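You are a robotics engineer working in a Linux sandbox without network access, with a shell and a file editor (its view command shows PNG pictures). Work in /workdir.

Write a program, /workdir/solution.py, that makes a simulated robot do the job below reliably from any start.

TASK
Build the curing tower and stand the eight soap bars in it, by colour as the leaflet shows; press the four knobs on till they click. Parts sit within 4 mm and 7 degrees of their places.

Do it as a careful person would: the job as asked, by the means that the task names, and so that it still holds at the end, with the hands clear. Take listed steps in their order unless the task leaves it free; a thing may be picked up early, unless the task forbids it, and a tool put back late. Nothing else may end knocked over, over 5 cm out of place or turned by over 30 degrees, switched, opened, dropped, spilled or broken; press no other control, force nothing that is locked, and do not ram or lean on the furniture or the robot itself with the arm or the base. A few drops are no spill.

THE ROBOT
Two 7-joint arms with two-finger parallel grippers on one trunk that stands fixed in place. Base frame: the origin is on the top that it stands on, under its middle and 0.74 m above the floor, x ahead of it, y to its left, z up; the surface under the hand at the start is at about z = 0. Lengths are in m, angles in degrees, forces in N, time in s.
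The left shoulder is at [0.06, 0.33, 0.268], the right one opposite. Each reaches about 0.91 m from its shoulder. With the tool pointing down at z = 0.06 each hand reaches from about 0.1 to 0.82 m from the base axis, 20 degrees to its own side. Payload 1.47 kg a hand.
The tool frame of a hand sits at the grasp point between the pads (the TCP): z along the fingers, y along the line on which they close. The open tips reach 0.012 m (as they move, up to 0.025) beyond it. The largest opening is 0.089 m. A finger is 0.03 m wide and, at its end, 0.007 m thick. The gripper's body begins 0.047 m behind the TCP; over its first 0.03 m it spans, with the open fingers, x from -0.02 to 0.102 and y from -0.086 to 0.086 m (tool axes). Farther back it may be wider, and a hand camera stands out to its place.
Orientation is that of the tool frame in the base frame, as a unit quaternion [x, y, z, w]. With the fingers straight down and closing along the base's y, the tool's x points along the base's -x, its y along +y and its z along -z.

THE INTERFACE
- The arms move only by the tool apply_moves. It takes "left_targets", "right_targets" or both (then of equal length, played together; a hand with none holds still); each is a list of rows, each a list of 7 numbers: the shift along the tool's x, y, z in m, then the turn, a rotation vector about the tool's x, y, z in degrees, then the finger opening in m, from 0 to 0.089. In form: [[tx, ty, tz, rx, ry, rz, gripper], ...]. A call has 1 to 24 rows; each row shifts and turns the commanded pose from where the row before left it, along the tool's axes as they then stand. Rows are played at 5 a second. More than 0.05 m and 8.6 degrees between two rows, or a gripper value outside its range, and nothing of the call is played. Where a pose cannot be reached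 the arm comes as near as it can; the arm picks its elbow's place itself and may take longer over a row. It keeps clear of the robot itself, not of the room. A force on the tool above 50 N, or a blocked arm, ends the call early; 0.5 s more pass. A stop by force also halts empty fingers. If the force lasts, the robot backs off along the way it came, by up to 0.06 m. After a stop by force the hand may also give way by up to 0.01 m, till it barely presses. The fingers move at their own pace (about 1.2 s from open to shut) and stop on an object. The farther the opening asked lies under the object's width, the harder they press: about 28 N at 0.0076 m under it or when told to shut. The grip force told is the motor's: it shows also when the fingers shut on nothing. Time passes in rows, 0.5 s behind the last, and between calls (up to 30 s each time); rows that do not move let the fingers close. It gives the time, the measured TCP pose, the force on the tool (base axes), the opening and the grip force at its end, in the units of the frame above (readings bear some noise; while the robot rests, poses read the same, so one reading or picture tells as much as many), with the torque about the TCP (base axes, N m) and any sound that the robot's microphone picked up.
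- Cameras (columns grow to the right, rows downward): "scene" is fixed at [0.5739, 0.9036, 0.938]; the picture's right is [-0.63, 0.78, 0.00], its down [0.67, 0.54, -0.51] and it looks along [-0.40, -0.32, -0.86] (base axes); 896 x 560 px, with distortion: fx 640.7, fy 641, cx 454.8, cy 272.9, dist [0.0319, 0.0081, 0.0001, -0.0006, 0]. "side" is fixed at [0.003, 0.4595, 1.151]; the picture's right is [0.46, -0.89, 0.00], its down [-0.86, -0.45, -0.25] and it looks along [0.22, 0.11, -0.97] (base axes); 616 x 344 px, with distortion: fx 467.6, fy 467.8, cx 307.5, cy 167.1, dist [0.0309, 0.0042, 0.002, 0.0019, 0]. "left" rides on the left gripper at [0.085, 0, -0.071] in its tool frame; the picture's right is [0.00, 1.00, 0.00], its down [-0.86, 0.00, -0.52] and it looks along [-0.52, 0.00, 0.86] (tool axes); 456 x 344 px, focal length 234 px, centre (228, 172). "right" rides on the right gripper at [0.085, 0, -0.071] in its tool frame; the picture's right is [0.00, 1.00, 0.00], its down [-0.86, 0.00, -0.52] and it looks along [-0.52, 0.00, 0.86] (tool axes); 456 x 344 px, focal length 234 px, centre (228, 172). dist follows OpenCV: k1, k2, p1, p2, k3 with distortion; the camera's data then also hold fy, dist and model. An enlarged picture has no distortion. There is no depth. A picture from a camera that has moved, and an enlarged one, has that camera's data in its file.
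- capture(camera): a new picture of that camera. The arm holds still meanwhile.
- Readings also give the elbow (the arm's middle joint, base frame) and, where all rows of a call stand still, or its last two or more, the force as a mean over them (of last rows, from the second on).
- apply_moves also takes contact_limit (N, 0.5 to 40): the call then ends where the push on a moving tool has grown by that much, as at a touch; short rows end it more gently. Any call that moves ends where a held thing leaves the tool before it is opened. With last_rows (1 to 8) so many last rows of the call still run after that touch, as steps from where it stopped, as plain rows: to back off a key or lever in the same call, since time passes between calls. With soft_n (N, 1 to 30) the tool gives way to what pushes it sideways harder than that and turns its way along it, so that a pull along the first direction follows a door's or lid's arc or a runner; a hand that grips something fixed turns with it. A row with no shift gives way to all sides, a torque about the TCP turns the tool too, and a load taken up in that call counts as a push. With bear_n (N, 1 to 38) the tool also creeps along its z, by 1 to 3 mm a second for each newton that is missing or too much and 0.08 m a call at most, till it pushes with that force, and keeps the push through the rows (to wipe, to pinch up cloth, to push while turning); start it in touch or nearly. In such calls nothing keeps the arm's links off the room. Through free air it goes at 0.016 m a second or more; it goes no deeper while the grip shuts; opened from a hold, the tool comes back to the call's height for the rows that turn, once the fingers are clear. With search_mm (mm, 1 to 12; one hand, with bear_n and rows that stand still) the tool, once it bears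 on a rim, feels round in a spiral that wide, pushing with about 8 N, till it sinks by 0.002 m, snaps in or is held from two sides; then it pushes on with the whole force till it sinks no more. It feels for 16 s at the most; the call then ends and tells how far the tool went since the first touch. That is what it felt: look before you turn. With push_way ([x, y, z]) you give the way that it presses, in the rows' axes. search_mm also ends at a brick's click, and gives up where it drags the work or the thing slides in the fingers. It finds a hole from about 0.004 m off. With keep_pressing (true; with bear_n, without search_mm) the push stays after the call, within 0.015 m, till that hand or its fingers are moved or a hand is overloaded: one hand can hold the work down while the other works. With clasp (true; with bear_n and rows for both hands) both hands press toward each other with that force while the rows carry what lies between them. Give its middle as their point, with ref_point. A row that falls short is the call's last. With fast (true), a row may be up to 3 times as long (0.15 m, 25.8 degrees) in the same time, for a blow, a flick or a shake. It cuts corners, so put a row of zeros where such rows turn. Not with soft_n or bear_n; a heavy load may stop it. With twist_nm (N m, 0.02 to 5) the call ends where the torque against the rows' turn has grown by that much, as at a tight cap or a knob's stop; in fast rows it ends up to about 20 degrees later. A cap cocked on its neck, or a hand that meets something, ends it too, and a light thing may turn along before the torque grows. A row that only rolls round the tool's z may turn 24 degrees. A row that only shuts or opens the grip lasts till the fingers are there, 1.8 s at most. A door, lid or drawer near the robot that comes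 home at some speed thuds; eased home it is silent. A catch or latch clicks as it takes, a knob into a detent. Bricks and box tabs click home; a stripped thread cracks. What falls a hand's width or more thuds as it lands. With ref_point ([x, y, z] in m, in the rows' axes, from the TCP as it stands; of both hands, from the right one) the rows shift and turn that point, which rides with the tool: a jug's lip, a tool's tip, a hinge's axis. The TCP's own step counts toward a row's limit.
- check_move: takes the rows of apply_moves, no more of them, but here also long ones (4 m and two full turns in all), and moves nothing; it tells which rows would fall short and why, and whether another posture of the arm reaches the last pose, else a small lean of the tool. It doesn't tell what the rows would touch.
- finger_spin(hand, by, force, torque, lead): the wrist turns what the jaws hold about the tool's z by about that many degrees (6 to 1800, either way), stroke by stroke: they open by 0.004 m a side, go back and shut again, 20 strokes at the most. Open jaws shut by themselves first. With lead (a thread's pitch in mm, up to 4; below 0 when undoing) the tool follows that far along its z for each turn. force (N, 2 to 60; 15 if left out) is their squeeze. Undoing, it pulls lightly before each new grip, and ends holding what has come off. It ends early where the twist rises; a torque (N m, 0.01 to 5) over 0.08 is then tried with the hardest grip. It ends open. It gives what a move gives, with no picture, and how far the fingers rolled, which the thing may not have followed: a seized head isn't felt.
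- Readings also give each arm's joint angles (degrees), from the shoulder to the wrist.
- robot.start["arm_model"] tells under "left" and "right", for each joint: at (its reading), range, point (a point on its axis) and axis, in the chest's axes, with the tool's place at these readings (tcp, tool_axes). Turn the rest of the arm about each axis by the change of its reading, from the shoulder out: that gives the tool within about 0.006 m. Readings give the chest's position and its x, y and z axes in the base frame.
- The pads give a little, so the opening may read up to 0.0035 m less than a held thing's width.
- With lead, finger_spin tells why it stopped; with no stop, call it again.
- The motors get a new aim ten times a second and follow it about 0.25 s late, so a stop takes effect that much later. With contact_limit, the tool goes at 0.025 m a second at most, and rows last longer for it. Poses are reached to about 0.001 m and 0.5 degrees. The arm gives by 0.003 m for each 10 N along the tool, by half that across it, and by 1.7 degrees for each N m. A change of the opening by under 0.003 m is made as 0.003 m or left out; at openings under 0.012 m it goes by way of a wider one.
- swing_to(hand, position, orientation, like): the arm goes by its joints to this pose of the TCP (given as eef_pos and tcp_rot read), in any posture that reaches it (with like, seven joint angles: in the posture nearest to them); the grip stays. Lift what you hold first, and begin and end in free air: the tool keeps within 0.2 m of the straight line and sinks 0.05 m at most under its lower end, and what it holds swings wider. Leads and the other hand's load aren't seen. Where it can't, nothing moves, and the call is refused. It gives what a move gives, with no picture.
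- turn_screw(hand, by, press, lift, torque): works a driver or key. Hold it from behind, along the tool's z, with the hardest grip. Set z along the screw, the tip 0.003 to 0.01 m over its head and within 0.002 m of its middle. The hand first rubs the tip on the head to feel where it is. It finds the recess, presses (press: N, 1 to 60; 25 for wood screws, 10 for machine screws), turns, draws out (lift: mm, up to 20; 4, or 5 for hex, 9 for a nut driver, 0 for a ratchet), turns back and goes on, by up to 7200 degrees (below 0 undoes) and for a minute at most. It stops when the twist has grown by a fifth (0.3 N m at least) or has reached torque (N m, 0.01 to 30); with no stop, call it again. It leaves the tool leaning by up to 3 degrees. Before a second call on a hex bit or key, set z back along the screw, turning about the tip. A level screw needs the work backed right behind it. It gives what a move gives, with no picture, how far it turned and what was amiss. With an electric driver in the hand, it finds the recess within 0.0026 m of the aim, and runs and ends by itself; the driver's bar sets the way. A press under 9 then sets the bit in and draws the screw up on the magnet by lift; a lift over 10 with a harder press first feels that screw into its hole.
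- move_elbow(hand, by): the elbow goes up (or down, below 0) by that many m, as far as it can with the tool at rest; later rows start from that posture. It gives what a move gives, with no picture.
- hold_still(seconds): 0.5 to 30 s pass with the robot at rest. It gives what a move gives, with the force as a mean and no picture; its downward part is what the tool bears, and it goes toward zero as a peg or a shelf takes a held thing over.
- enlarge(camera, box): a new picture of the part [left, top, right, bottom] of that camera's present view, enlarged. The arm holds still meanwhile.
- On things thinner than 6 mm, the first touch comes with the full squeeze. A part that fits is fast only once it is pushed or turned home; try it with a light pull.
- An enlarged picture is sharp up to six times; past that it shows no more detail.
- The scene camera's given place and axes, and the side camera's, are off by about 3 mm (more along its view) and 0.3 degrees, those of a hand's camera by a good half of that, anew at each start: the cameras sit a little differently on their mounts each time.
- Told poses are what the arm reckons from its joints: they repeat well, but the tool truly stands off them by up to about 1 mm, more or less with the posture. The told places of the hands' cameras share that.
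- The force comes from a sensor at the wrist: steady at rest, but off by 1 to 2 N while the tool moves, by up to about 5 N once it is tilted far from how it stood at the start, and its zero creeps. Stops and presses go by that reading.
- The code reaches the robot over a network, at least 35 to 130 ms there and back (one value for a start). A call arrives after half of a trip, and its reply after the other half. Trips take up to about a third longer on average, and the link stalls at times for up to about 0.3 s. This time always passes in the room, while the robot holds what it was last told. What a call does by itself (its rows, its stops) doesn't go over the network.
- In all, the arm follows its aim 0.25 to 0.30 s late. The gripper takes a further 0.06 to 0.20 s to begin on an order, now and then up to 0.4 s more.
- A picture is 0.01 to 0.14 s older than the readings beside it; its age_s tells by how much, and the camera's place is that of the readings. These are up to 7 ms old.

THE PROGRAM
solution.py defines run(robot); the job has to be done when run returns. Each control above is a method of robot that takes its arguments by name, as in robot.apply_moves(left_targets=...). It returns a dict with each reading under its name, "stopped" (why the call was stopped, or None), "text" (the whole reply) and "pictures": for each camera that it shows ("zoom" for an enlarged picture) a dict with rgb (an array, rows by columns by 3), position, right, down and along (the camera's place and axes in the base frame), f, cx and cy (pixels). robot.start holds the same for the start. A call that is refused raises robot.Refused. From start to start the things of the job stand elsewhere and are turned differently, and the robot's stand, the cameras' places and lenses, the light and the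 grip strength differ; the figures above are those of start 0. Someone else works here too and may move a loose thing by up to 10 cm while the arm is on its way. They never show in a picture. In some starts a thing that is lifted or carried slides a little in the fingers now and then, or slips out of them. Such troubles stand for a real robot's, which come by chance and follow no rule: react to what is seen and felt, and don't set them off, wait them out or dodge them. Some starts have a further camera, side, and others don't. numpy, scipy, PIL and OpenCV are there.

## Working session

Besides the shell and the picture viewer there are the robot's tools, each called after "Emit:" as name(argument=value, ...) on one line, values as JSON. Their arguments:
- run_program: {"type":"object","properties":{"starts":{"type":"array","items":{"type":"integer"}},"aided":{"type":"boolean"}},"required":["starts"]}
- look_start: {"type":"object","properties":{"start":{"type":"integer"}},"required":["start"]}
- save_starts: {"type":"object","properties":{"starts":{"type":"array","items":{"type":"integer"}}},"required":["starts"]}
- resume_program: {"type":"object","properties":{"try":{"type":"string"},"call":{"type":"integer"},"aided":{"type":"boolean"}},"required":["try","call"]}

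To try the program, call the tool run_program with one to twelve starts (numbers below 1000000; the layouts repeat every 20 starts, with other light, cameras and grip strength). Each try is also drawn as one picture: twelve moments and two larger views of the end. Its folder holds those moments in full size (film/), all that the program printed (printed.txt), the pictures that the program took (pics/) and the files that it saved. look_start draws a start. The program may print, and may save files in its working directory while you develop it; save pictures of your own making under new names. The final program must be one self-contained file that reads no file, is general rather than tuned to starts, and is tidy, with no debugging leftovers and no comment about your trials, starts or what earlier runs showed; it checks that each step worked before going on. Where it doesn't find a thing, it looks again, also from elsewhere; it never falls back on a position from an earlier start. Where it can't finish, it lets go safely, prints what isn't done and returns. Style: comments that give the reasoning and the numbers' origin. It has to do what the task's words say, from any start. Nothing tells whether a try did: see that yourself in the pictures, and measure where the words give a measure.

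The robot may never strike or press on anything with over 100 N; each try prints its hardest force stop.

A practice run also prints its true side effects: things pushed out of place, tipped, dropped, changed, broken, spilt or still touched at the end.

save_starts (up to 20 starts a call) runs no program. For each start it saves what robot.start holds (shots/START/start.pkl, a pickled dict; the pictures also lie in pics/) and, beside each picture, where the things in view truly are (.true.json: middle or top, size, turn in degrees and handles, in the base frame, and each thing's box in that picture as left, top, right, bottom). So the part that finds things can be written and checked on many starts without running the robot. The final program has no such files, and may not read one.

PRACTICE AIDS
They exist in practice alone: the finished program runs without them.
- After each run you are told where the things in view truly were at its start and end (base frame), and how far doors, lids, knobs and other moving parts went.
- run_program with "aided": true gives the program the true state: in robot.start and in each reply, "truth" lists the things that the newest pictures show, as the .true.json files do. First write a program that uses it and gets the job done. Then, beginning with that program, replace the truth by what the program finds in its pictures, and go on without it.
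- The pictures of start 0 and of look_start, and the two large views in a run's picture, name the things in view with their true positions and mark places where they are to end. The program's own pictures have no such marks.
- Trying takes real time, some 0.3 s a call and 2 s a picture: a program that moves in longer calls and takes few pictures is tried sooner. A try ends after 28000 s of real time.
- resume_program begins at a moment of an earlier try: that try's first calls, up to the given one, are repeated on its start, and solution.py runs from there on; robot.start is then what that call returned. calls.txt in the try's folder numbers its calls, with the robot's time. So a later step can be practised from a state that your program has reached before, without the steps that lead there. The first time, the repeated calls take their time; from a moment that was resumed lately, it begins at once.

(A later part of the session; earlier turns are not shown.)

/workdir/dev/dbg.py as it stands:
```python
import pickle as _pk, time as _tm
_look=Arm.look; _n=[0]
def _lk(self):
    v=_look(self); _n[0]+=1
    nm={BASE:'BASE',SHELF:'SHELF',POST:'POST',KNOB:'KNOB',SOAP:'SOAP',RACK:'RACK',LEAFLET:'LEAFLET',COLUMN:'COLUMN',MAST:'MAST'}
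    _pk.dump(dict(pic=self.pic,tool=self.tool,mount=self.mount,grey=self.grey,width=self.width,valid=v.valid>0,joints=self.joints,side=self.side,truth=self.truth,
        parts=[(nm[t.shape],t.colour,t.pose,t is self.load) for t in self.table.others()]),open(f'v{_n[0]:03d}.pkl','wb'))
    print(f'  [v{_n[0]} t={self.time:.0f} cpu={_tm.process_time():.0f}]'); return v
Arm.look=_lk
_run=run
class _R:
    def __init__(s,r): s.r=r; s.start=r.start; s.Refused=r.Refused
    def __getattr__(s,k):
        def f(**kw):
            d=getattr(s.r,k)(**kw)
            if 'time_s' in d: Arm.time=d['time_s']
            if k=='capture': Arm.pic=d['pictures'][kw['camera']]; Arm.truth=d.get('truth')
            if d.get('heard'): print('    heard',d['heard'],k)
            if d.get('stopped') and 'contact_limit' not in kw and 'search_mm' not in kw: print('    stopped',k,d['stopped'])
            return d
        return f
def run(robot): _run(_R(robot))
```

```bash
cd /workdir && cat build.sh && wc -l src/* dev/dbg.py solution.py
```

```text
#!/bin/bash
cd /workdir; python3 - "$@" <<'P'
import glob,sys
txt='\n\n\n'.join(open(f).read().strip('\n') for f in sorted(glob.glob('src/*.py')))+'\n'
open('dev/sol.py','w').write(txt)
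if len(sys.argv)>1:
    open('solution.py','w').write(txt+''.join('\n\n'+open(f).read() for f in sys.argv[1:] if f!='final'))
P
    15 src/a_head.py
   130 src/b_geom.py
   115 src/c_shapes.py
   213 src/d_vision.py
   175 src/e_table.py
    86 src/f_body.py
   229 src/g_plan.py
   160 src/h_arm.py
   368 src/i_job.py
    22 dev/dbg.py
  1531 solution.py
  3044 total
```

```bash
cd /workdir && cat src/a_head.py src/b_geom.py src/c_shapes.py
```

```text
"""Builds the soap curing tower."""
import itertools
from collections import Counter
from contextlib import suppress
from dataclasses import dataclass
from functools import lru_cache

import cv2
import numpy as np
from numpy.linalg import inv, norm
from scipy.spatial import ConvexHull, KDTree
from scipy.spatial.transform import Rotation

MM = 0.001
X, Y, Z = np.eye(3)
# ---------------------------------------------------------------- poses and solids
# A pose is a 4 x 4 matrix. Lengths are in m and angles in degrees, unless mm are named.

def shift(x=0.0, y=0.0, z=0.0):
    pose = np.eye(4)
    pose[:3, 3] = x, y, z
    return pose


def turn(axis, degrees=1.0):
    pose = np.eye(4)
    pose[:3, :3] = Rotation.from_rotvec(np.asarray(axis) * degrees, degrees=True).as_matrix()
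    return pose


def about(point, motion):
    """The motion, with the point as its pivot."""
    return shift(*point) @ motion @ shift(*-point)


def carry(pose, points):
    """Points given in the frame of the pose (or of a stack of poses), in its parent's."""
    points = np.asarray(points)
    if points.ndim == 1:
        return pose[..., :3, :3] @ points + pose[..., :3, 3]
    return points @ np.swapaxes(pose[..., :3, :3], -1, -2) + pose[..., None, :3, 3]


def turn_of(pose):
    """The rotation vector of a pose."""
    return Rotation.from_matrix(pose[:3, :3]).as_rotvec(degrees=True)


def angle(a, b):
    """The angle between unit vectors."""
    return np.degrees(np.arccos(np.clip(a @ b, -1, 1)))


def unit(vectors):
    return vectors / (norm(vectors, axis=-1, keepdims=True) + 1e-12)


def ramp(value, zero, one):
    return np.clip((value - zero) / (one - zero), 0, 1)


def lattice(*axes):
    return np.stack(np.meshgrid(*axes, indexing="ij"), -1).reshape(-1, len(axes))


def span(reach, step):
    """Values from -reach to reach, with 0 among them."""
    return np.arange(-int(reach / step), int(reach / step) + 1) * step


class Solid:
    """The convex hull of points given in mm: its corners, bounding planes and edges."""

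    def __init__(self, points):
        points = np.asarray(points, float) * MM
        hull = ConvexHull(points)
        normals = hull.equations[:, :3]
        self.corners = points[hull.vertices]
        self.planes = np.unique(hull.equations.round(6), axis=0)
        # For each edge: its two ends and the normals of its two faces.
        self.edges = np.array([
            (*points[np.delete(hull.simplices[i], k)], normals[i], normals[j])
            for i, neighbours in enumerate(hull.neighbors) for k, j in enumerate(neighbours)
            if i < j and normals[i] @ normals[j] < 0.99999])

    def skin(self, spacing):
        """Points spread over the surface."""
        spread = [np.linspace(a, b, 2 + int(norm(b - a) / spacing))
                  for a, b in self.edges[:, :2]]
        grid = lattice(*[np.linspace(a, b, 2 + int((b - a) / spacing))
                         for a, b in zip(self.corners.min(0), self.corners.max(0))])
        height = (grid @ self.planes[:, :3].T + self.planes[:, 3]).max(1)
        points = np.vstack([self.corners, *spread, grid[(height < 1e-5) & (height > -spacing / 2)]])
        return points[np.unique((points / spacing * 1.5).round(), axis=0, return_index=True)[1]]


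def box(xs, ys, zs):
    return Solid(lattice(xs, ys, zs))


def lathe(profile, centre=(0, 0), sides=20):
    """A solid of revolution about z, from pairs of radius and height."""
    turns = np.arange(sides) * 2 * np.pi / sides
    return Solid([(centre[0] + r * np.cos(a), centre[1] + r * np.sin(a), z)
                  for r, z in profile for a in turns])


class Crowd:
    """Solids, each with its pose, for tests of distance and of the line of sight."""

    def __init__(self, members):
        self.planes = [(solid.planes @ inv(pose)).astype(np.float32) for solid, pose in members]
        corners = [carry(pose, solid.corners) for solid, pose in members]
        self.lows = np.reshape([points.min(0) for points in corners], (-1, 3))
        self.highs = np.reshape([points.max(0) for points in corners], (-1, 3))

    def distance(self, points, far=0.1):
        """From each point to the nearest solid; near corners it errs on the small side."""
        flat = points.reshape(-1, 3).T.astype(np.float32, order="C")
        nearest = np.full(flat.shape[1], far, np.float32)
        lows, highs = np.float32(self.lows - far), np.float32(self.highs + far)
        for i in np.flatnonzero(((flat.max(1) > lows) & (flat.min(1) < highs)).all(1)):
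            near = ((flat > lows[i, :, None]) & (flat < highs[i, :, None])).all(0)
            heights = self.planes[i][:, :3] @ flat[:, near] + self.planes[i][:, 3:]
            nearest[near] = np.minimum(nearest[near], heights.max(0))
        return nearest.reshape(points.shape[:-1])

    def hides(self, eye, points, margin=0.0):
        """Whether a solid, grown by the margin, is in the way from the eye to each point."""
        hidden = np.zeros(len(points), bool)
        rays = unit(points - eye)
        offsets = (self.lows + self.highs) / 2 - eye
        radii = norm(self.highs - self.lows, axis=1) / 2 + margin
        passing = (offsets ** 2).sum(1)[:, None] - (offsets @ rays.T) ** 2 < radii[:, None] ** 2
        for i in np.flatnonzero(passing.any(1)):
            planes = self.planes[i]
            start = planes[:, :3] @ eye[:, None] + planes[:, 3:] - margin
            end = planes[:, :3] @ points[passing[i]].T + planes[:, 3:] - margin
            outside = start[:, 0] > 0
            if outside.any():
                crossing = start / np.where(start == end, 1e-9, start - end)
                enters = np.where(end[outside] < 0, crossing[outside], 2).max(0)
                leaves = np.where(end[~outside] > 0, crossing[~outside], 1).min(0, initial=1)
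                hidden[passing[i]] |= enters < leaves
        return hidden
# ---------------------------------------------------------------- the kit
# Sizes are in mm, measured in close pictures. A part's origin is the middle of its foot.

class Shape:
    """What one kind of thing looks like, how it can lie, and where fingers can hold it.

    solids: its body. marks: dark patches on it. spins: how many turns about its z leave it
    the same. falls: turns that lay it down in other ways. holds: for each way to hold it,
    the turn about z that brings y onto the closing line, the width along that line, and
    the x and z extents of the face that the pads touch.
    """

    def __init__(self, solids, marks=(), spins=2, falls=(), holds=()):
        self.solids, self.marks, self.holds = list(solids), list(marks), holds
        self.round = spins > 2
        self.spins = np.array([turn(Z, 360 * k / spins) for k in range(spins)])
        self.corners = np.vstack([solid.corners for solid in self.solids])
        self.centre = (self.corners.min(0) + self.corners.max(0)) / 2
        self.radius = norm(self.corners - self.centre, axis=1).max()
        self.body = Crowd([(solid, np.eye(4)) for solid in self.solids])
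        self.edges = np.vstack([solid.edges for solid in self.solids + self.marks])
        self.is_mark = np.arange(len(self.edges)) >= sum(len(s.edges) for s in self.solids)
        self.skin = np.vstack([solid.skin(self.radius / 6) for solid in self.solids])
        # How it rests on a level top, upright first, with its centre over the origin.
        self.rests = [np.eye(4)] + [
            shift(*-carry(fall, self.centre)[:2], -carry(fall, self.corners)[:, 2].min()) @ fall
            for fall in falls]

    def outline(self, eye, count):
        """Points along the outline as seen from the eye, and the outward direction at each."""
        a, b, face, other_face = self.edges.transpose(1, 0, 2)
        sight = unit(a + b - 2 * eye)
        across = np.cross(b - a, sight)
        on_outline = (face * sight).sum(1) * (other_face * sight).sum(1) < 0
        length = norm(across, axis=1) * on_outline
        ends = np.cumsum(length)
        places = (np.arange(count) + 0.5) / count * ends[-1]
        edge = np.searchsorted(ends, places)
        points = b[edge] + (a - b)[edge] * ((ends[edge] - places) / length[edge])[:, None]
        outward = unit(across * (across * (face + other_face)).sum(1, keepdims=True) * 1e9)[edge]
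        # Where one solid stands against another there is no outline; a mark's faces inward.
        mark = self.is_mark[edge]
        keep = mark | ~self.body.hides(eye, eye + 2 * (points + 0.4 * MM * outward - eye))
        return points[keep], np.where(mark[:, None], -outward, outward)[keep]


def wave_of_soap(middle):
    """One of the three waves of a bar's top, with the bar under it."""
    along = np.linspace(-0.5, 0.5, 9)
    side = [(middle + 56 / 3 * t, z) for t in along for z in (0, 46 + 2 * np.cos(2 * np.pi * t))]
    return Solid([(x, y, z) for x in (-11, 11) for y, z in side])


POST_PLACES = [(u, v) for u in (-108, 108) for v in (-31, 31)]
BASE = Shape([box((-126, 126), (-48, 48), (4, 24)),
              box((-126, -90), (-48, 48), (4, 34)), box((90, 126), (-48, 48), (4, 34))],
             marks=[lathe([(10.5, 33.2), (10.5, 33.3)], place) for place in POST_PLACES])
HANDLE = box((-5, 5), (-24, 24), (16, 38))
SHELF = Shape([box((-126, 126), (-48, 48), (0, 16))],
              marks=[HANDLE] + [lathe([(5.5, 15.4), (5.5, 15.5)], place) for place in POST_PLACES],
              holds=[(90, 10, (-24, 24), (16, 38))])
SOAP = Shape([wave_of_soap(middle) for middle in (-56 / 3, 0, 56 / 3)],
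             falls=[turn(Y, 90), turn(X, 90), turn(X, 180)],
             holds=[(90, 22, (-28, 28), (0, 46)), (0, 56, (-11, 11), (0, 44))])
POST = Shape([lathe([(10, 0), (10, 92)]), lathe([(5, 92), (5, 118.5), (3.8, 120)])],
             spins=24, falls=[turn(Y, 90)], holds=[(0, 20, (-3, 3), (0, 92))])
KNOB = Shape([lathe([(11.3, 0), (11.3, 15), (9.6, 19.8), (6, 23)])],
             spins=24, falls=[turn(Y, 90), turn(X, 180)], holds=[(0, 22.3, (-3, 3), (0, 16))])

TOWER = Shape([box((-126, 126), (-48, 48), (0, 143))])

# The posts come standing in a rack, 6 mm above the table. The leaflet leans back by 30 degrees.
RACK = Shape([box((-108, 108), (-26, 26), (0, 23))])
IN_RACK = shift(z=0.006)
LEAFLET = Shape([Solid([(x + thick, y, z) for x, z in ((0, 0), (150, 262))
                        for y in (-210, 210) for thick in (0, 3)])], spins=1)


# ---------------------------------------------------------------- the hand
OPEN = 0.089
# The camera in the tool frame, as the interface gives it: right, down, along, position.
CAMERA_MOUNT = np.array([[0, -0.8557, -0.5175, 0.085], [1, 0, 0, 0],
                         [0, -0.5175, 0.8557, -0.071], [0, 0, 0, 1]])
PALM = [Solid([(x * side, y, z) for x, z in ((21, -47), (36, -75), (36, -150))
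               for side in (-1, 1) for y in (-50, 50)]),
        box((-56, -32), (-18, 18), (-123, -86)),
        Solid(np.vstack([lattice((75, 108), (-16, 16), (-104, -66)),
                         lattice((35,), (-10, 10), (-135, -119))]))]


def fingertip(opening):
    """How far the tips lie beyond the TCP: the fingers swing on links of 55 mm."""
    return np.sqrt(0.055 ** 2 - (opening / 2 - 0.0082) ** 2) - 0.030


@lru_cache(None)
def fingers(opening_mm):
    """For each finger: its plate, the rib on its back, and its links."""
    half, tip = opening_mm / 2, fingertip(opening_mm * MM) / MM
    links = [(15, half + 2, tip - 40), (15, half + 18, tip - 44), (15, 15, -47), (15, 32, -47),
             (7, 57 + 0.68 * half, tip - 66), (7, 57 + 0.68 * half, -75)]
    return [solid for side in (-1, 1) for solid in (
        box((-15, 15), side * np.array([half, half + 7.5]), (tip - 40, tip)),
        box((-9, 9), side * np.array([half, half + 14]), (tip - 45, tip - 8)),
        Solid([(x * face, y * side, z) for face in (-1, 1) for x, y, z in links]))]


def finger_end(side, inner, outer, half_width, tip):
    return Solid([(x * face, y * side, z) for face in (-1, 1) for y in (inner, outer) for x, z in (
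        (half_width, -25), (half_width, tip - 1.2), (half_width - 1.2, tip))])


# The ends of the open fingers, plate and pad, more exactly: the camera is gauged by them.
OPEN_FINGERS = Shape([finger_end(side, *sizes) for side in (-1, 1)
                      for sizes in ((46.9, 51.9, 15, 11.5), (44.4, 46.9, 14, 10.5))])
```

```bash
cd /workdir && cat src/d_vision.py
```

```text
# ---------------------------------------------------------------- seeing
# A thing is found by laying its shape's outline over the pictures: first a coarse search on
# maps of its colour, then a least-squares fit to the edges.

# Colours are logs of ratios to the grey table, so that shade and colour cast drop out.
# For each: hue, tolerance of hue, and the saturations where it begins and is complete.
COLOURS = {"wood": (4, 12, 0.15, 0.25), "brown": (-13, 24, 0.08, 0.17),
           "yellow": (22, 10, 0.2, 0.55), "green": (90, 32, 0.09, 0.2),
           "purple": (-114, 27, 0.14, 0.25), "pink": (-57, 26, 0.16, 0.26)}


def sample(image, pixels):
    rows = pixels.reshape(-1, pixels.shape[-2], 2).astype(np.float32)
    values = cv2.remap(image, rows, None, cv2.INTER_LINEAR, borderMode=cv2.BORDER_CONSTANT)
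    return values.reshape(pixels.shape[:-1] + image.shape[2:])


class View:
    """A hand camera's picture, with the camera's pose and the pixels that count."""

    def __init__(self, picture, pose, grey):
        self.pose, self.eye, self.focal = pose, pose[:3, 3], picture["f"]
        self.middle = np.array([picture["cx"], picture["cy"]]) - 0.5
        self.rgb = cv2.GaussianBlur(picture["rgb"].astype(np.float32), (0, 0), 0.7)
        red, green, blue = np.log(self.rgb / np.float32(grey) + 0.04).transpose(2, 0, 1)
        warm, cool = red - blue, (2 * green - red - blue) / np.float32(np.sqrt(3))
        self.light = (red + green + blue) / 3
        self.hue, self.saturation = np.degrees(np.arctan2(cool, warm)), np.hypot(warm, cool)
        self.valid = np.pad(np.ones(np.subtract(self.light.shape, 4), np.float32), 2)
        self.half, self.maps = np.array(self.light.shape[::-1]) / 2, {}

    def project(self, points):
        local = (points - self.eye) @ self.pose[:3, :3]
        return local[..., :2] / np.maximum(local[..., 2:], 1e-3) * self.focal + self.middle

    def pixel_size(self, point):
        return max((point - self.eye) @ self.pose[:3, 2], 0.02) / self.focal

    def blank(self, solids, pose):
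        """Leaves out the pixels that these solids cover."""
        for solid in solids:
            hull = cv2.convexHull(self.project(carry(pose, solid.corners)).round().astype(np.int32))
            cv2.fillConvexPoly(self.valid, hull, 0)
            cv2.polylines(self.valid, [hull], True, 0, 5)

    def blank_balls(self, centres, radii):
        for centre, radius in zip(centres, radii):
            if (centre - self.eye) @ self.pose[:3, 2] > 1.5 * radius:
                cv2.circle(self.valid, self.project(centre).astype(int).tolist(),
                           int(radius / self.pixel_size(centre)), 0, -1)

    def likeness(self, colour):
        """For each pixel, how well it agrees with the colour."""
        if colour not in self.maps:
            if colour == "black":
                like = ramp(self.light, -0.5, -1.2)
            elif colour == "grey":
                like = ramp(self.saturation, 0.26, 0.16) * ramp(self.light, -1.2, -0.9)
            elif colour == "white":
                # White has the table's hue; it is only lighter than the table beside it.
                like = (self.light - 3 * np.maximum(self.saturation - 0.2, 0)) / 0.2
            else:
                hue, tolerance, begins, complete = COLOURS[colour]
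                off = abs((self.hue - hue + 180) % 360 - 180) / tolerance
                like = ramp(off, 1.4, 0.8) * ramp(self.saturation, begins, complete)
                if colour == "wood":
                    like *= ramp(self.light, -0.7, -0.35)
                if colour == "brown":
                    like *= ramp(self.light, -0.25, -0.5)
            self.maps[colour] = like.astype(np.float32)
        return self.maps[colour]

    def contrast(self, colour, inner, outer):
        """How well pairs of pixels show the colour's border, and whether each pair counts."""
        like = self.likeness(colour)
        step = np.clip(sample(like, inner) - sample(like, outer), -1, 1)
        if colour == "white":
            # Its shaded side is darker than the table.
            step = np.maximum(step, -0.6 * step) * sample(self.likeness("grey"), inner)
        return step, sample(self.valid, inner) * sample(self.valid, outer)


@dataclass(eq=False)
class Thing:
    shape: Shape
    colour: str
    pose: np.ndarray = None

    @property
    def centre(self):
        return carry(self.pose, self.shape.centre)

    @property
    def members(self):
        return [(solid, self.pose) for solid in self.shape.solids + self.shape.marks[:1]]


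def crowd_of(things):
    return Crowd([member for thing in things for member in thing.members])


class Matcher:
    """Fits one thing to some views, heeding the other things that are in the way."""

    def __init__(self, thing, views, others=()):
        self.shape, self.colour, self.views = thing.shape, thing.colour, views
        self.others = crowd_of(others)
        self.alike = crowd_of(other for other in others if other.colour == thing.colour)

    def outlines(self, pose, count, occlusion=True):
        """For each view that can show the thing: the visible outline, and a pixel's size."""
        centre = carry(pose, self.shape.centre)
        for view in self.views:
            pixel = view.pixel_size(centre)
            if norm(view.project(centre) - view.half) > 300 + self.shape.radius / pixel:
                continue
            points, outward = self.shape.outline(carry(inv(pose), view.eye), count)
            points, outward = carry(pose, points), outward @ pose[:3, :3].T
            if occlusion:
                # A border is lost behind another thing, and before one of the same colour.
                sight = unit(points - view.eye)
                seen = ~(self.others.hides(view.eye, points - 4 * MM * sight, MM)
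                         | self.alike.hides(view.eye, points + 2 * pixel * outward + 0.2 * sight))
                points, outward = points[seen], outward[seen]
            if len(points):
                yield view, points, outward, pixel

    def scores(self, pose, shifts=np.zeros((1, 3)), slack=0.0, count=150):
        """For each shift of the pose, the share of the outline that the pictures show."""
        shown, tested = np.zeros(len(shifts)), np.zeros(len(shifts))
        for view, points, outward, pixel in self.outlines(pose, count, occlusion=not slack):
            moved, side = points + shifts[:, None], outward * max(slack, 1.6 * pixel)
            step, counts = view.contrast(self.colour, view.project(moved - side),
                                         view.project(moved + side))
            shown += (step * counts).sum(1)
            tested += counts.sum(1)
        # A pose that shows only a scrap of the outline proves little.
        return shown / np.maximum(tested, 0.3 * count)

    def share_in_view(self, pose):
        """How much of the outline the pictures could show, at best."""
        shares = [sample(view.valid, view.project(points)).sum() / len(whole)
                  for (view, points, *_), (_, whole, *_)
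                  in zip(self.outlines(pose, 100), self.outlines(pose, 100, occlusion=False))]
        return max(shares, default=0)

    def fit(self, pose, axes, spread, reach):
        """Gauss-Newton on the edges. spread: how far the pose may be off, along the axes
        (mm) and about them (degrees). reach: how far off an edge is looked for at first."""
        guess, motion = pose, np.zeros(6)
        pivot, prior = carry(pose, self.shape.centre), np.diag(1 / np.square(spread))
        if self.shape.round:
            # A turn about its own axis does not show, and is left as it is.
            prior[3:, 3:] += 100 * np.outer(axes @ pose[:3, 2], axes @ pose[:3, 2])
        for reach in reach * np.array([1, 0.7, 0.4, 0.2, 0.1, 0.0]):
            rows, gaps, weights = [np.zeros((0, 6))], [[]], [[]]
            for view, points, outward, pixel in self.outlines(pose, 200):
                pixels = view.project(points)
                along = view.project(points + 1e-4 * np.cross(outward, unit(points - view.eye)))
                normal = unit((along - pixels)[:, ::-1] * (1, -1))
                normal *= np.sign((normal * (view.project(points + 1e-4 * outward) - pixels))
                                  .sum(1, keepdims=True))
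                gap, weight = self.edge_near(view, pixels, normal, max(2.0, reach / pixel))
                flows = [np.broadcast_to(axis * MM, points.shape) for axis in axes] + [
                    np.cross(axis, points - pivot) * np.radians(1) for axis in axes]
                rows.append(np.stack([((view.project(points + 0.01 * flow) - pixels) * normal)
                                      .sum(1) * 100 for flow in flows], 1))
                gaps.append(gap)
                weights.append(weight)
            rows, gaps, weights = np.vstack(rows), np.hstack(gaps), np.hstack(weights)
            step = np.zeros(6)
            for scale in (4, 2, 1, 0.7):
                # Edges count less the farther they lie from the fit. Neighbours share their
                # errors, so each is taken to be good to only 2 pixels.
                share = weights / (1 + ((gaps - rows @ step) / scale) ** 2) / 2 ** 2
                step = np.linalg.solve(rows.T * share @ rows + prior,
                                       rows.T * share @ gaps - prior @ motion)
            motion += step
            pose = shift(*motion[:3] @ axes * MM) @ about(pivot, turn(motion[3:] @ axes)) @ guess
        return pose

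    def edge_near(self, view, pixels, normal, reach):
        """Along each normal, the offset of the likeliest border and how sure it is."""
        offsets = span(reach + 0.5, 0.5)
        line, across = pixels[:, None] + offsets[:, None] * normal[:, None], normal[:, None]
        slope = norm(sample(view.rgb, line + across / 2) - sample(view.rgb, line - across / 2),
                     axis=2)
        step, counts = view.contrast(self.colour, line - 1.6 * across, line + 1.6 * across)
        before, here, after = slope[:, :-2], slope[:, 1:-1], slope[:, 2:]
        sure = (np.maximum(step, 0) * counts)[:, 1:-1] * here / (here + 4)
        sure *= (here > before) & (here >= after)
        best = np.arange(len(pixels)), (sure / (1 + (offsets[1:-1] / reach) ** 2)).argmax(1)
        # The top of a parabola through the peak.
        fine = (before - after)[best] / np.minimum((before - 2 * here + after)[best], -1e-6) / 4
        return offsets[1:-1][best[1]] + np.clip(fine, -0.25, 0.25), sure[best]

    def locate(self, guesses, axes, spread, reach, swing):
        """Searches within reach along the first two axes and within swing about the third.
        Gives the best pose and its score."""
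        step = max(reach / 7, 1.5 * MM)
        shifts = lattice(span(reach, step), span(reach, step)) @ axes[:2]
        found = []
        for guess in guesses:
            spins_freely = self.shape.round and abs(guess[:3, 2] @ axes[2]) > 0.99
            turns = [0] if spins_freely else span(swing, np.degrees(1.5 * step / self.shape.radius))
            for degrees in turns:
                pose = about(carry(guess, self.shape.centre), turn(axes[2], degrees)) @ guess
                scores = self.scores(pose, shifts, step, 60)
                found.append((scores.max(), shift(*shifts[scores.argmax()]) @ pose))
        found.sort(key=lambda entry: -entry[0])
        poses = [self.fit(pose, axes, spread, 2 * step) for score, pose in found[:2 * len(guesses)]]
        scores = [self.scores(pose)[0] for pose in poses]
        return poses[np.argmax(scores)], max(scores)
```

```bash
cd /workdir && cat src/e_table.py
```

```text
# ---------------------------------------------------------------- the work place
SHOULDERS = {"left": np.array([0.06, 0.33, 0.268]), "right": np.array([0.06, -0.33, 0.268])}
# Fixed to the robot: each arm's column with its flange and plugs, and the camera mast.
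COLUMN = Shape([lathe([(47, 0), (47, 200)]), lathe([(66, 0), (66, 16)]),
                box((-85, -40), (-35, 35), (10, 70))])
MAST = Shape([lathe([(54, 0), (54, 30), (36, 75)]), box((-132, 76), (-28, 28), (70, 108)),
              Solid(np.vstack([lattice((-20, 20), (-19, 19), (100,)),
                               lattice((-220, -180), (-19, 19), (900,))]))])

CELL = 0.003
PLAN_X, PLAN_Y = np.arange(-0.1, 0.56, CELL), np.arange(-0.28, 0.95, CELL)
PLAN = lattice(PLAN_X, PLAN_Y, [0.0]).reshape(len(PLAN_X), len(PLAN_Y), 3)
# Things that are no part of the job (cake slices, racks) are at most this high.
CLUTTER_HEIGHT = 0.06
# How far a thing that rests on a level top may be off: along, then about x, y and z.
RESTING = (10, 10, 0.5, 0.2, 0.2, 10)
UPRIGHT = np.eye(3)


def cell_of(points):
    """Column and row in the plan."""
    return (points[..., 1::-1] - (PLAN_Y[0], PLAN_X[0])) / CELL


def footprint(shape, pose, size):
    """A picture of the shape from above, in cells, with its centre in the middle."""
    picture = np.zeros((2 * size + 1, 2 * size + 1), np.uint8)
    corners = (carry(pose, shape.corners) - carry(pose, shape.centre))[:, 1::-1] / CELL + size
    cv2.fillConvexPoly(picture, cv2.convexHull((corners * 16).astype(np.int32)), 1, shift=4)
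    return picture


def disc(radius):
    return cv2.getStructuringElement(cv2.MORPH_ELLIPSE, (2 * round(radius / CELL) + 1,) * 2)


def top_view(views, colour, heights, in_the_way):
    """The views' mean likeness to the colour on level planes, and where there is any."""
    total, count = np.zeros((2,) + PLAN.shape[:2], np.float32)
    for view in views:
        coarse = PLAN[1::3, 1::3] + np.mean(heights) * Z
        hidden = in_the_way.hides(view.eye, coarse.reshape(-1, 3), 3 * MM)
        shown = cv2.resize(np.float32(~hidden.reshape(coarse.shape[:2])), PLAN.shape[1::-1])
        for height in heights:
            pixels = view.project(PLAN + height * Z)
            seen = sample(view.valid, pixels) * shown > 0.99
            total += seen * np.clip(sample(view.likeness(colour), pixels), -2, 3)
            count += seen
    return total / np.maximum(count, 1), count > 0


def mean_under(window, values, seen):
    """The mean of what is seen in a sliding window; less where little of it is seen."""
    window, seen = np.float32(window / window.sum()), np.float32(seen)
    return cv2.filter2D(values * seen, -1, window) / np.maximum(cv2.filter2D(seen, -1, window), 0.7)


def likely_places(thing, rest, views, in_the_way, region):
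    """Poses at which a patch of the thing's colour has about its footprint, best first."""
    shape = thing.shape
    heights = carry(rest, shape.corners)[:, 2]
    like, seen = top_view(views, thing.colour, np.linspace(heights.min(), heights.max(), 5)[1:4],
                          in_the_way)
    size = int(shape.radius / CELL) + 5
    upright = abs(rest[2, 2]) > 0.99
    yaws = np.arange(0, 1 if upright and shape.round else 180 if upright else 360,
                     np.degrees(0.012 / shape.radius))
    fits = []
    for yaw in yaws:
        inside = footprint(shape, turn(Z, yaw) @ rest, size)
        around = cv2.dilate(inside, disc(0.012)) - inside
        fits.append(mean_under(inside, like, seen) - mean_under(around, like, seen))
    best, yaw_index = np.max(fits, 0) * region, np.argmax(fits, 0)
    if thing.colour == "white":
        # White stands out against any colour; only a white patch on grey can be a knob.
        best *= ramp(mean_under(disc(0.02), *top_view(views, "grey", [0.012], in_the_way)), 0.6, 0.9)
    peaks = np.argwhere((best > 0.2) & (best == cv2.dilate(best, disc(0.012))))
    return [(best[i, j], shift(*PLAN[i, j]) @ turn(Z, yaws[yaw_index[i, j]]) @ rest)
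            for i, j in sorted(peaks, key=lambda peak: -best[tuple(peak)])]


class Table:
    """What is known of the work place: the parts, and all that the arms must keep off."""

    def __init__(self):
        self.fixtures = [Thing(COLUMN, "white", shift(*s[:2])) for s in SHOULDERS.values()]
        self.fixtures.append(Thing(MAST, "black", np.eye(4)))
        self.parts, self.mistaken, self.rack = [], [], None
        self.lost_at = SHOULDERS["left"]
        self.top = PLAN[..., 0] > -0.08
        self.to_clutter = np.zeros(PLAN.shape[:2], np.float32)
        # Until the table has been seen, the arms stay above all that may stand on it.
        self.no_go = [box((-100, 700), (-900, 1000), (0, 140)),
                      box((430, 700), (-900, 1000), (0, 275))]

    def others(self, *left_out):
        return [thing for thing in self.fixtures + self.parts if thing not in left_out]

    def obstacles(self, *left_out):
        return Crowd([member for thing in self.others(*left_out) for member in thing.members]
                     + [(solid, np.eye(4)) for solid in self.no_go])

    def lose(self, part):
        self.parts.remove(part)
        self.lost_at = part.centre

    def find_leaflet(self, views):
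        """The leaflet stands at the far side; the tub and another leaflet are right of it."""
        leaflet = Thing(LEAFLET, "white")
        matcher = Matcher(leaflet, views, self.fixtures)
        leaflet.pose, score = max((matcher.locate([shift(0.5, y)], UPRIGHT, RESTING, 0.1, 35)
                                   for y in (0.2, 0.35, 0.5, 0.65)), key=lambda found: found[1])
        self.no_go = self.no_go[1:]
        if score > 0.55:
            self.fixtures.append(leaflet)
            right_end = carry(leaflet.pose, -0.21 * Y)[1] / MM
            self.no_go = [box((480, 700), (-900, right_end), (0, 200)),
                          box((490, 700), (-900, right_end - 150), (0, 275))]

    def find_edge(self, views):
        """The table ends on the left at the first line that is nowhere grey."""
        grey, seen = top_view(views, "grey", [0.0], crowd_of(self.fixtures))
        gaps = (PLAN_Y > 0.5) & (np.percentile(np.where(seen, grey, 0), 90, axis=0) < 0.75)
        self.top &= PLAN_Y < PLAN_Y[gaps].min(initial=1.0)

    def find_rack(self):
        """The rack lies along the posts, if they all stand in one row."""
        feet = np.array([part.pose[:2, 3] for part in self.parts if part.shape is POST])
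        if len(feet) == 4 and not self.rack:
            _, spread, axes = np.linalg.svd(feet - feet.mean(0))
            if spread[0] < 0.13 and spread[1] < 0.01:
                yaw = np.degrees(np.arctan2(axes[0, 1], axes[0, 0]))
                self.rack = Thing(RACK, "wood", shift(*feet.mean(0)) @ turn(Z, yaw))
                self.fixtures.append(self.rack)

    def find_clutter(self, views):
        """Clutter is what is neither a part nor bare table."""
        grey, seen = top_view(views, "grey", [0.0], crowd_of(self.others()))
        clutter = seen & self.top & (grey < 0.45) & (self.to_clutter == 0)
        clutter = cv2.morphologyEx(np.uint8(clutter), cv2.MORPH_OPEN, disc(CELL))
        self.to_clutter = cv2.distanceTransform(1 - clutter, cv2.DIST_L2, 5) * CELL

    def find(self, shape, colour, views, rests, most):
        """Takes up the likeliest things of this kind that are not known yet."""
        thing, known, guesses = Thing(shape, colour), crowd_of(self.others()), []
        bare = self.top & (self.obstacles().distance(PLAN + 0.012 * Z) > 0.01)
        for rest in rests:
            region = bare
            if rest is IN_RACK and self.rack:
                region = crowd_of([self.rack]).distance(PLAN + 0.012 * Z) < 0
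            guesses += likely_places(thing, rest, views, known, region)
        guesses.sort(key=lambda guess: -guess[0])
        matcher = Matcher(thing, views, self.others())
        found = [matcher.locate([pose], UPRIGHT, RESTING, 0.012, 10)
                 for _, pose in guesses[:most + 3 * len(rests)]]
        for pose, score in sorted(found, key=lambda entry: -entry[1]):
            thing = Thing(shape, colour, pose)
            is_new = (crowd_of(self.parts).distance(thing.centre) > 0.006
                      and all(norm(thing.centre - place) > 0.01 for place in self.mistaken))
            if most and is_new and score > (0.6 if shape is KNOB else 0.44):
                print(f"found {colour} {thing.centre.round(3)} up {pose[2, 2]:.1f} score {score:.2f}") #DEBUG
                self.parts.append(thing)
                most -= 1

    def free_places(self):
        """A few places with much bare table round them, at the left arm's ease."""
        room = np.minimum(self.obstacles().distance(PLAN + 0.012 * Z), self.to_clutter)
        room = np.minimum(room, PLAN_Y[self.top.any(0)].max() - PLAN[..., 1])
        worth = room - 0.3 * abs(norm((PLAN - SHOULDERS["left"])[..., :2], axis=2) - 0.3)
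        worth[(PLAN[..., 0] < 0.03) | (room < 0.05)] = -1
        for _ in range(3):
            if worth.max() > -1:
                place = PLAN[np.unravel_index(worth.argmax(), worth.shape)]
                worth[norm(PLAN - place, axis=2) < 0.1] = -1
                yield place
```

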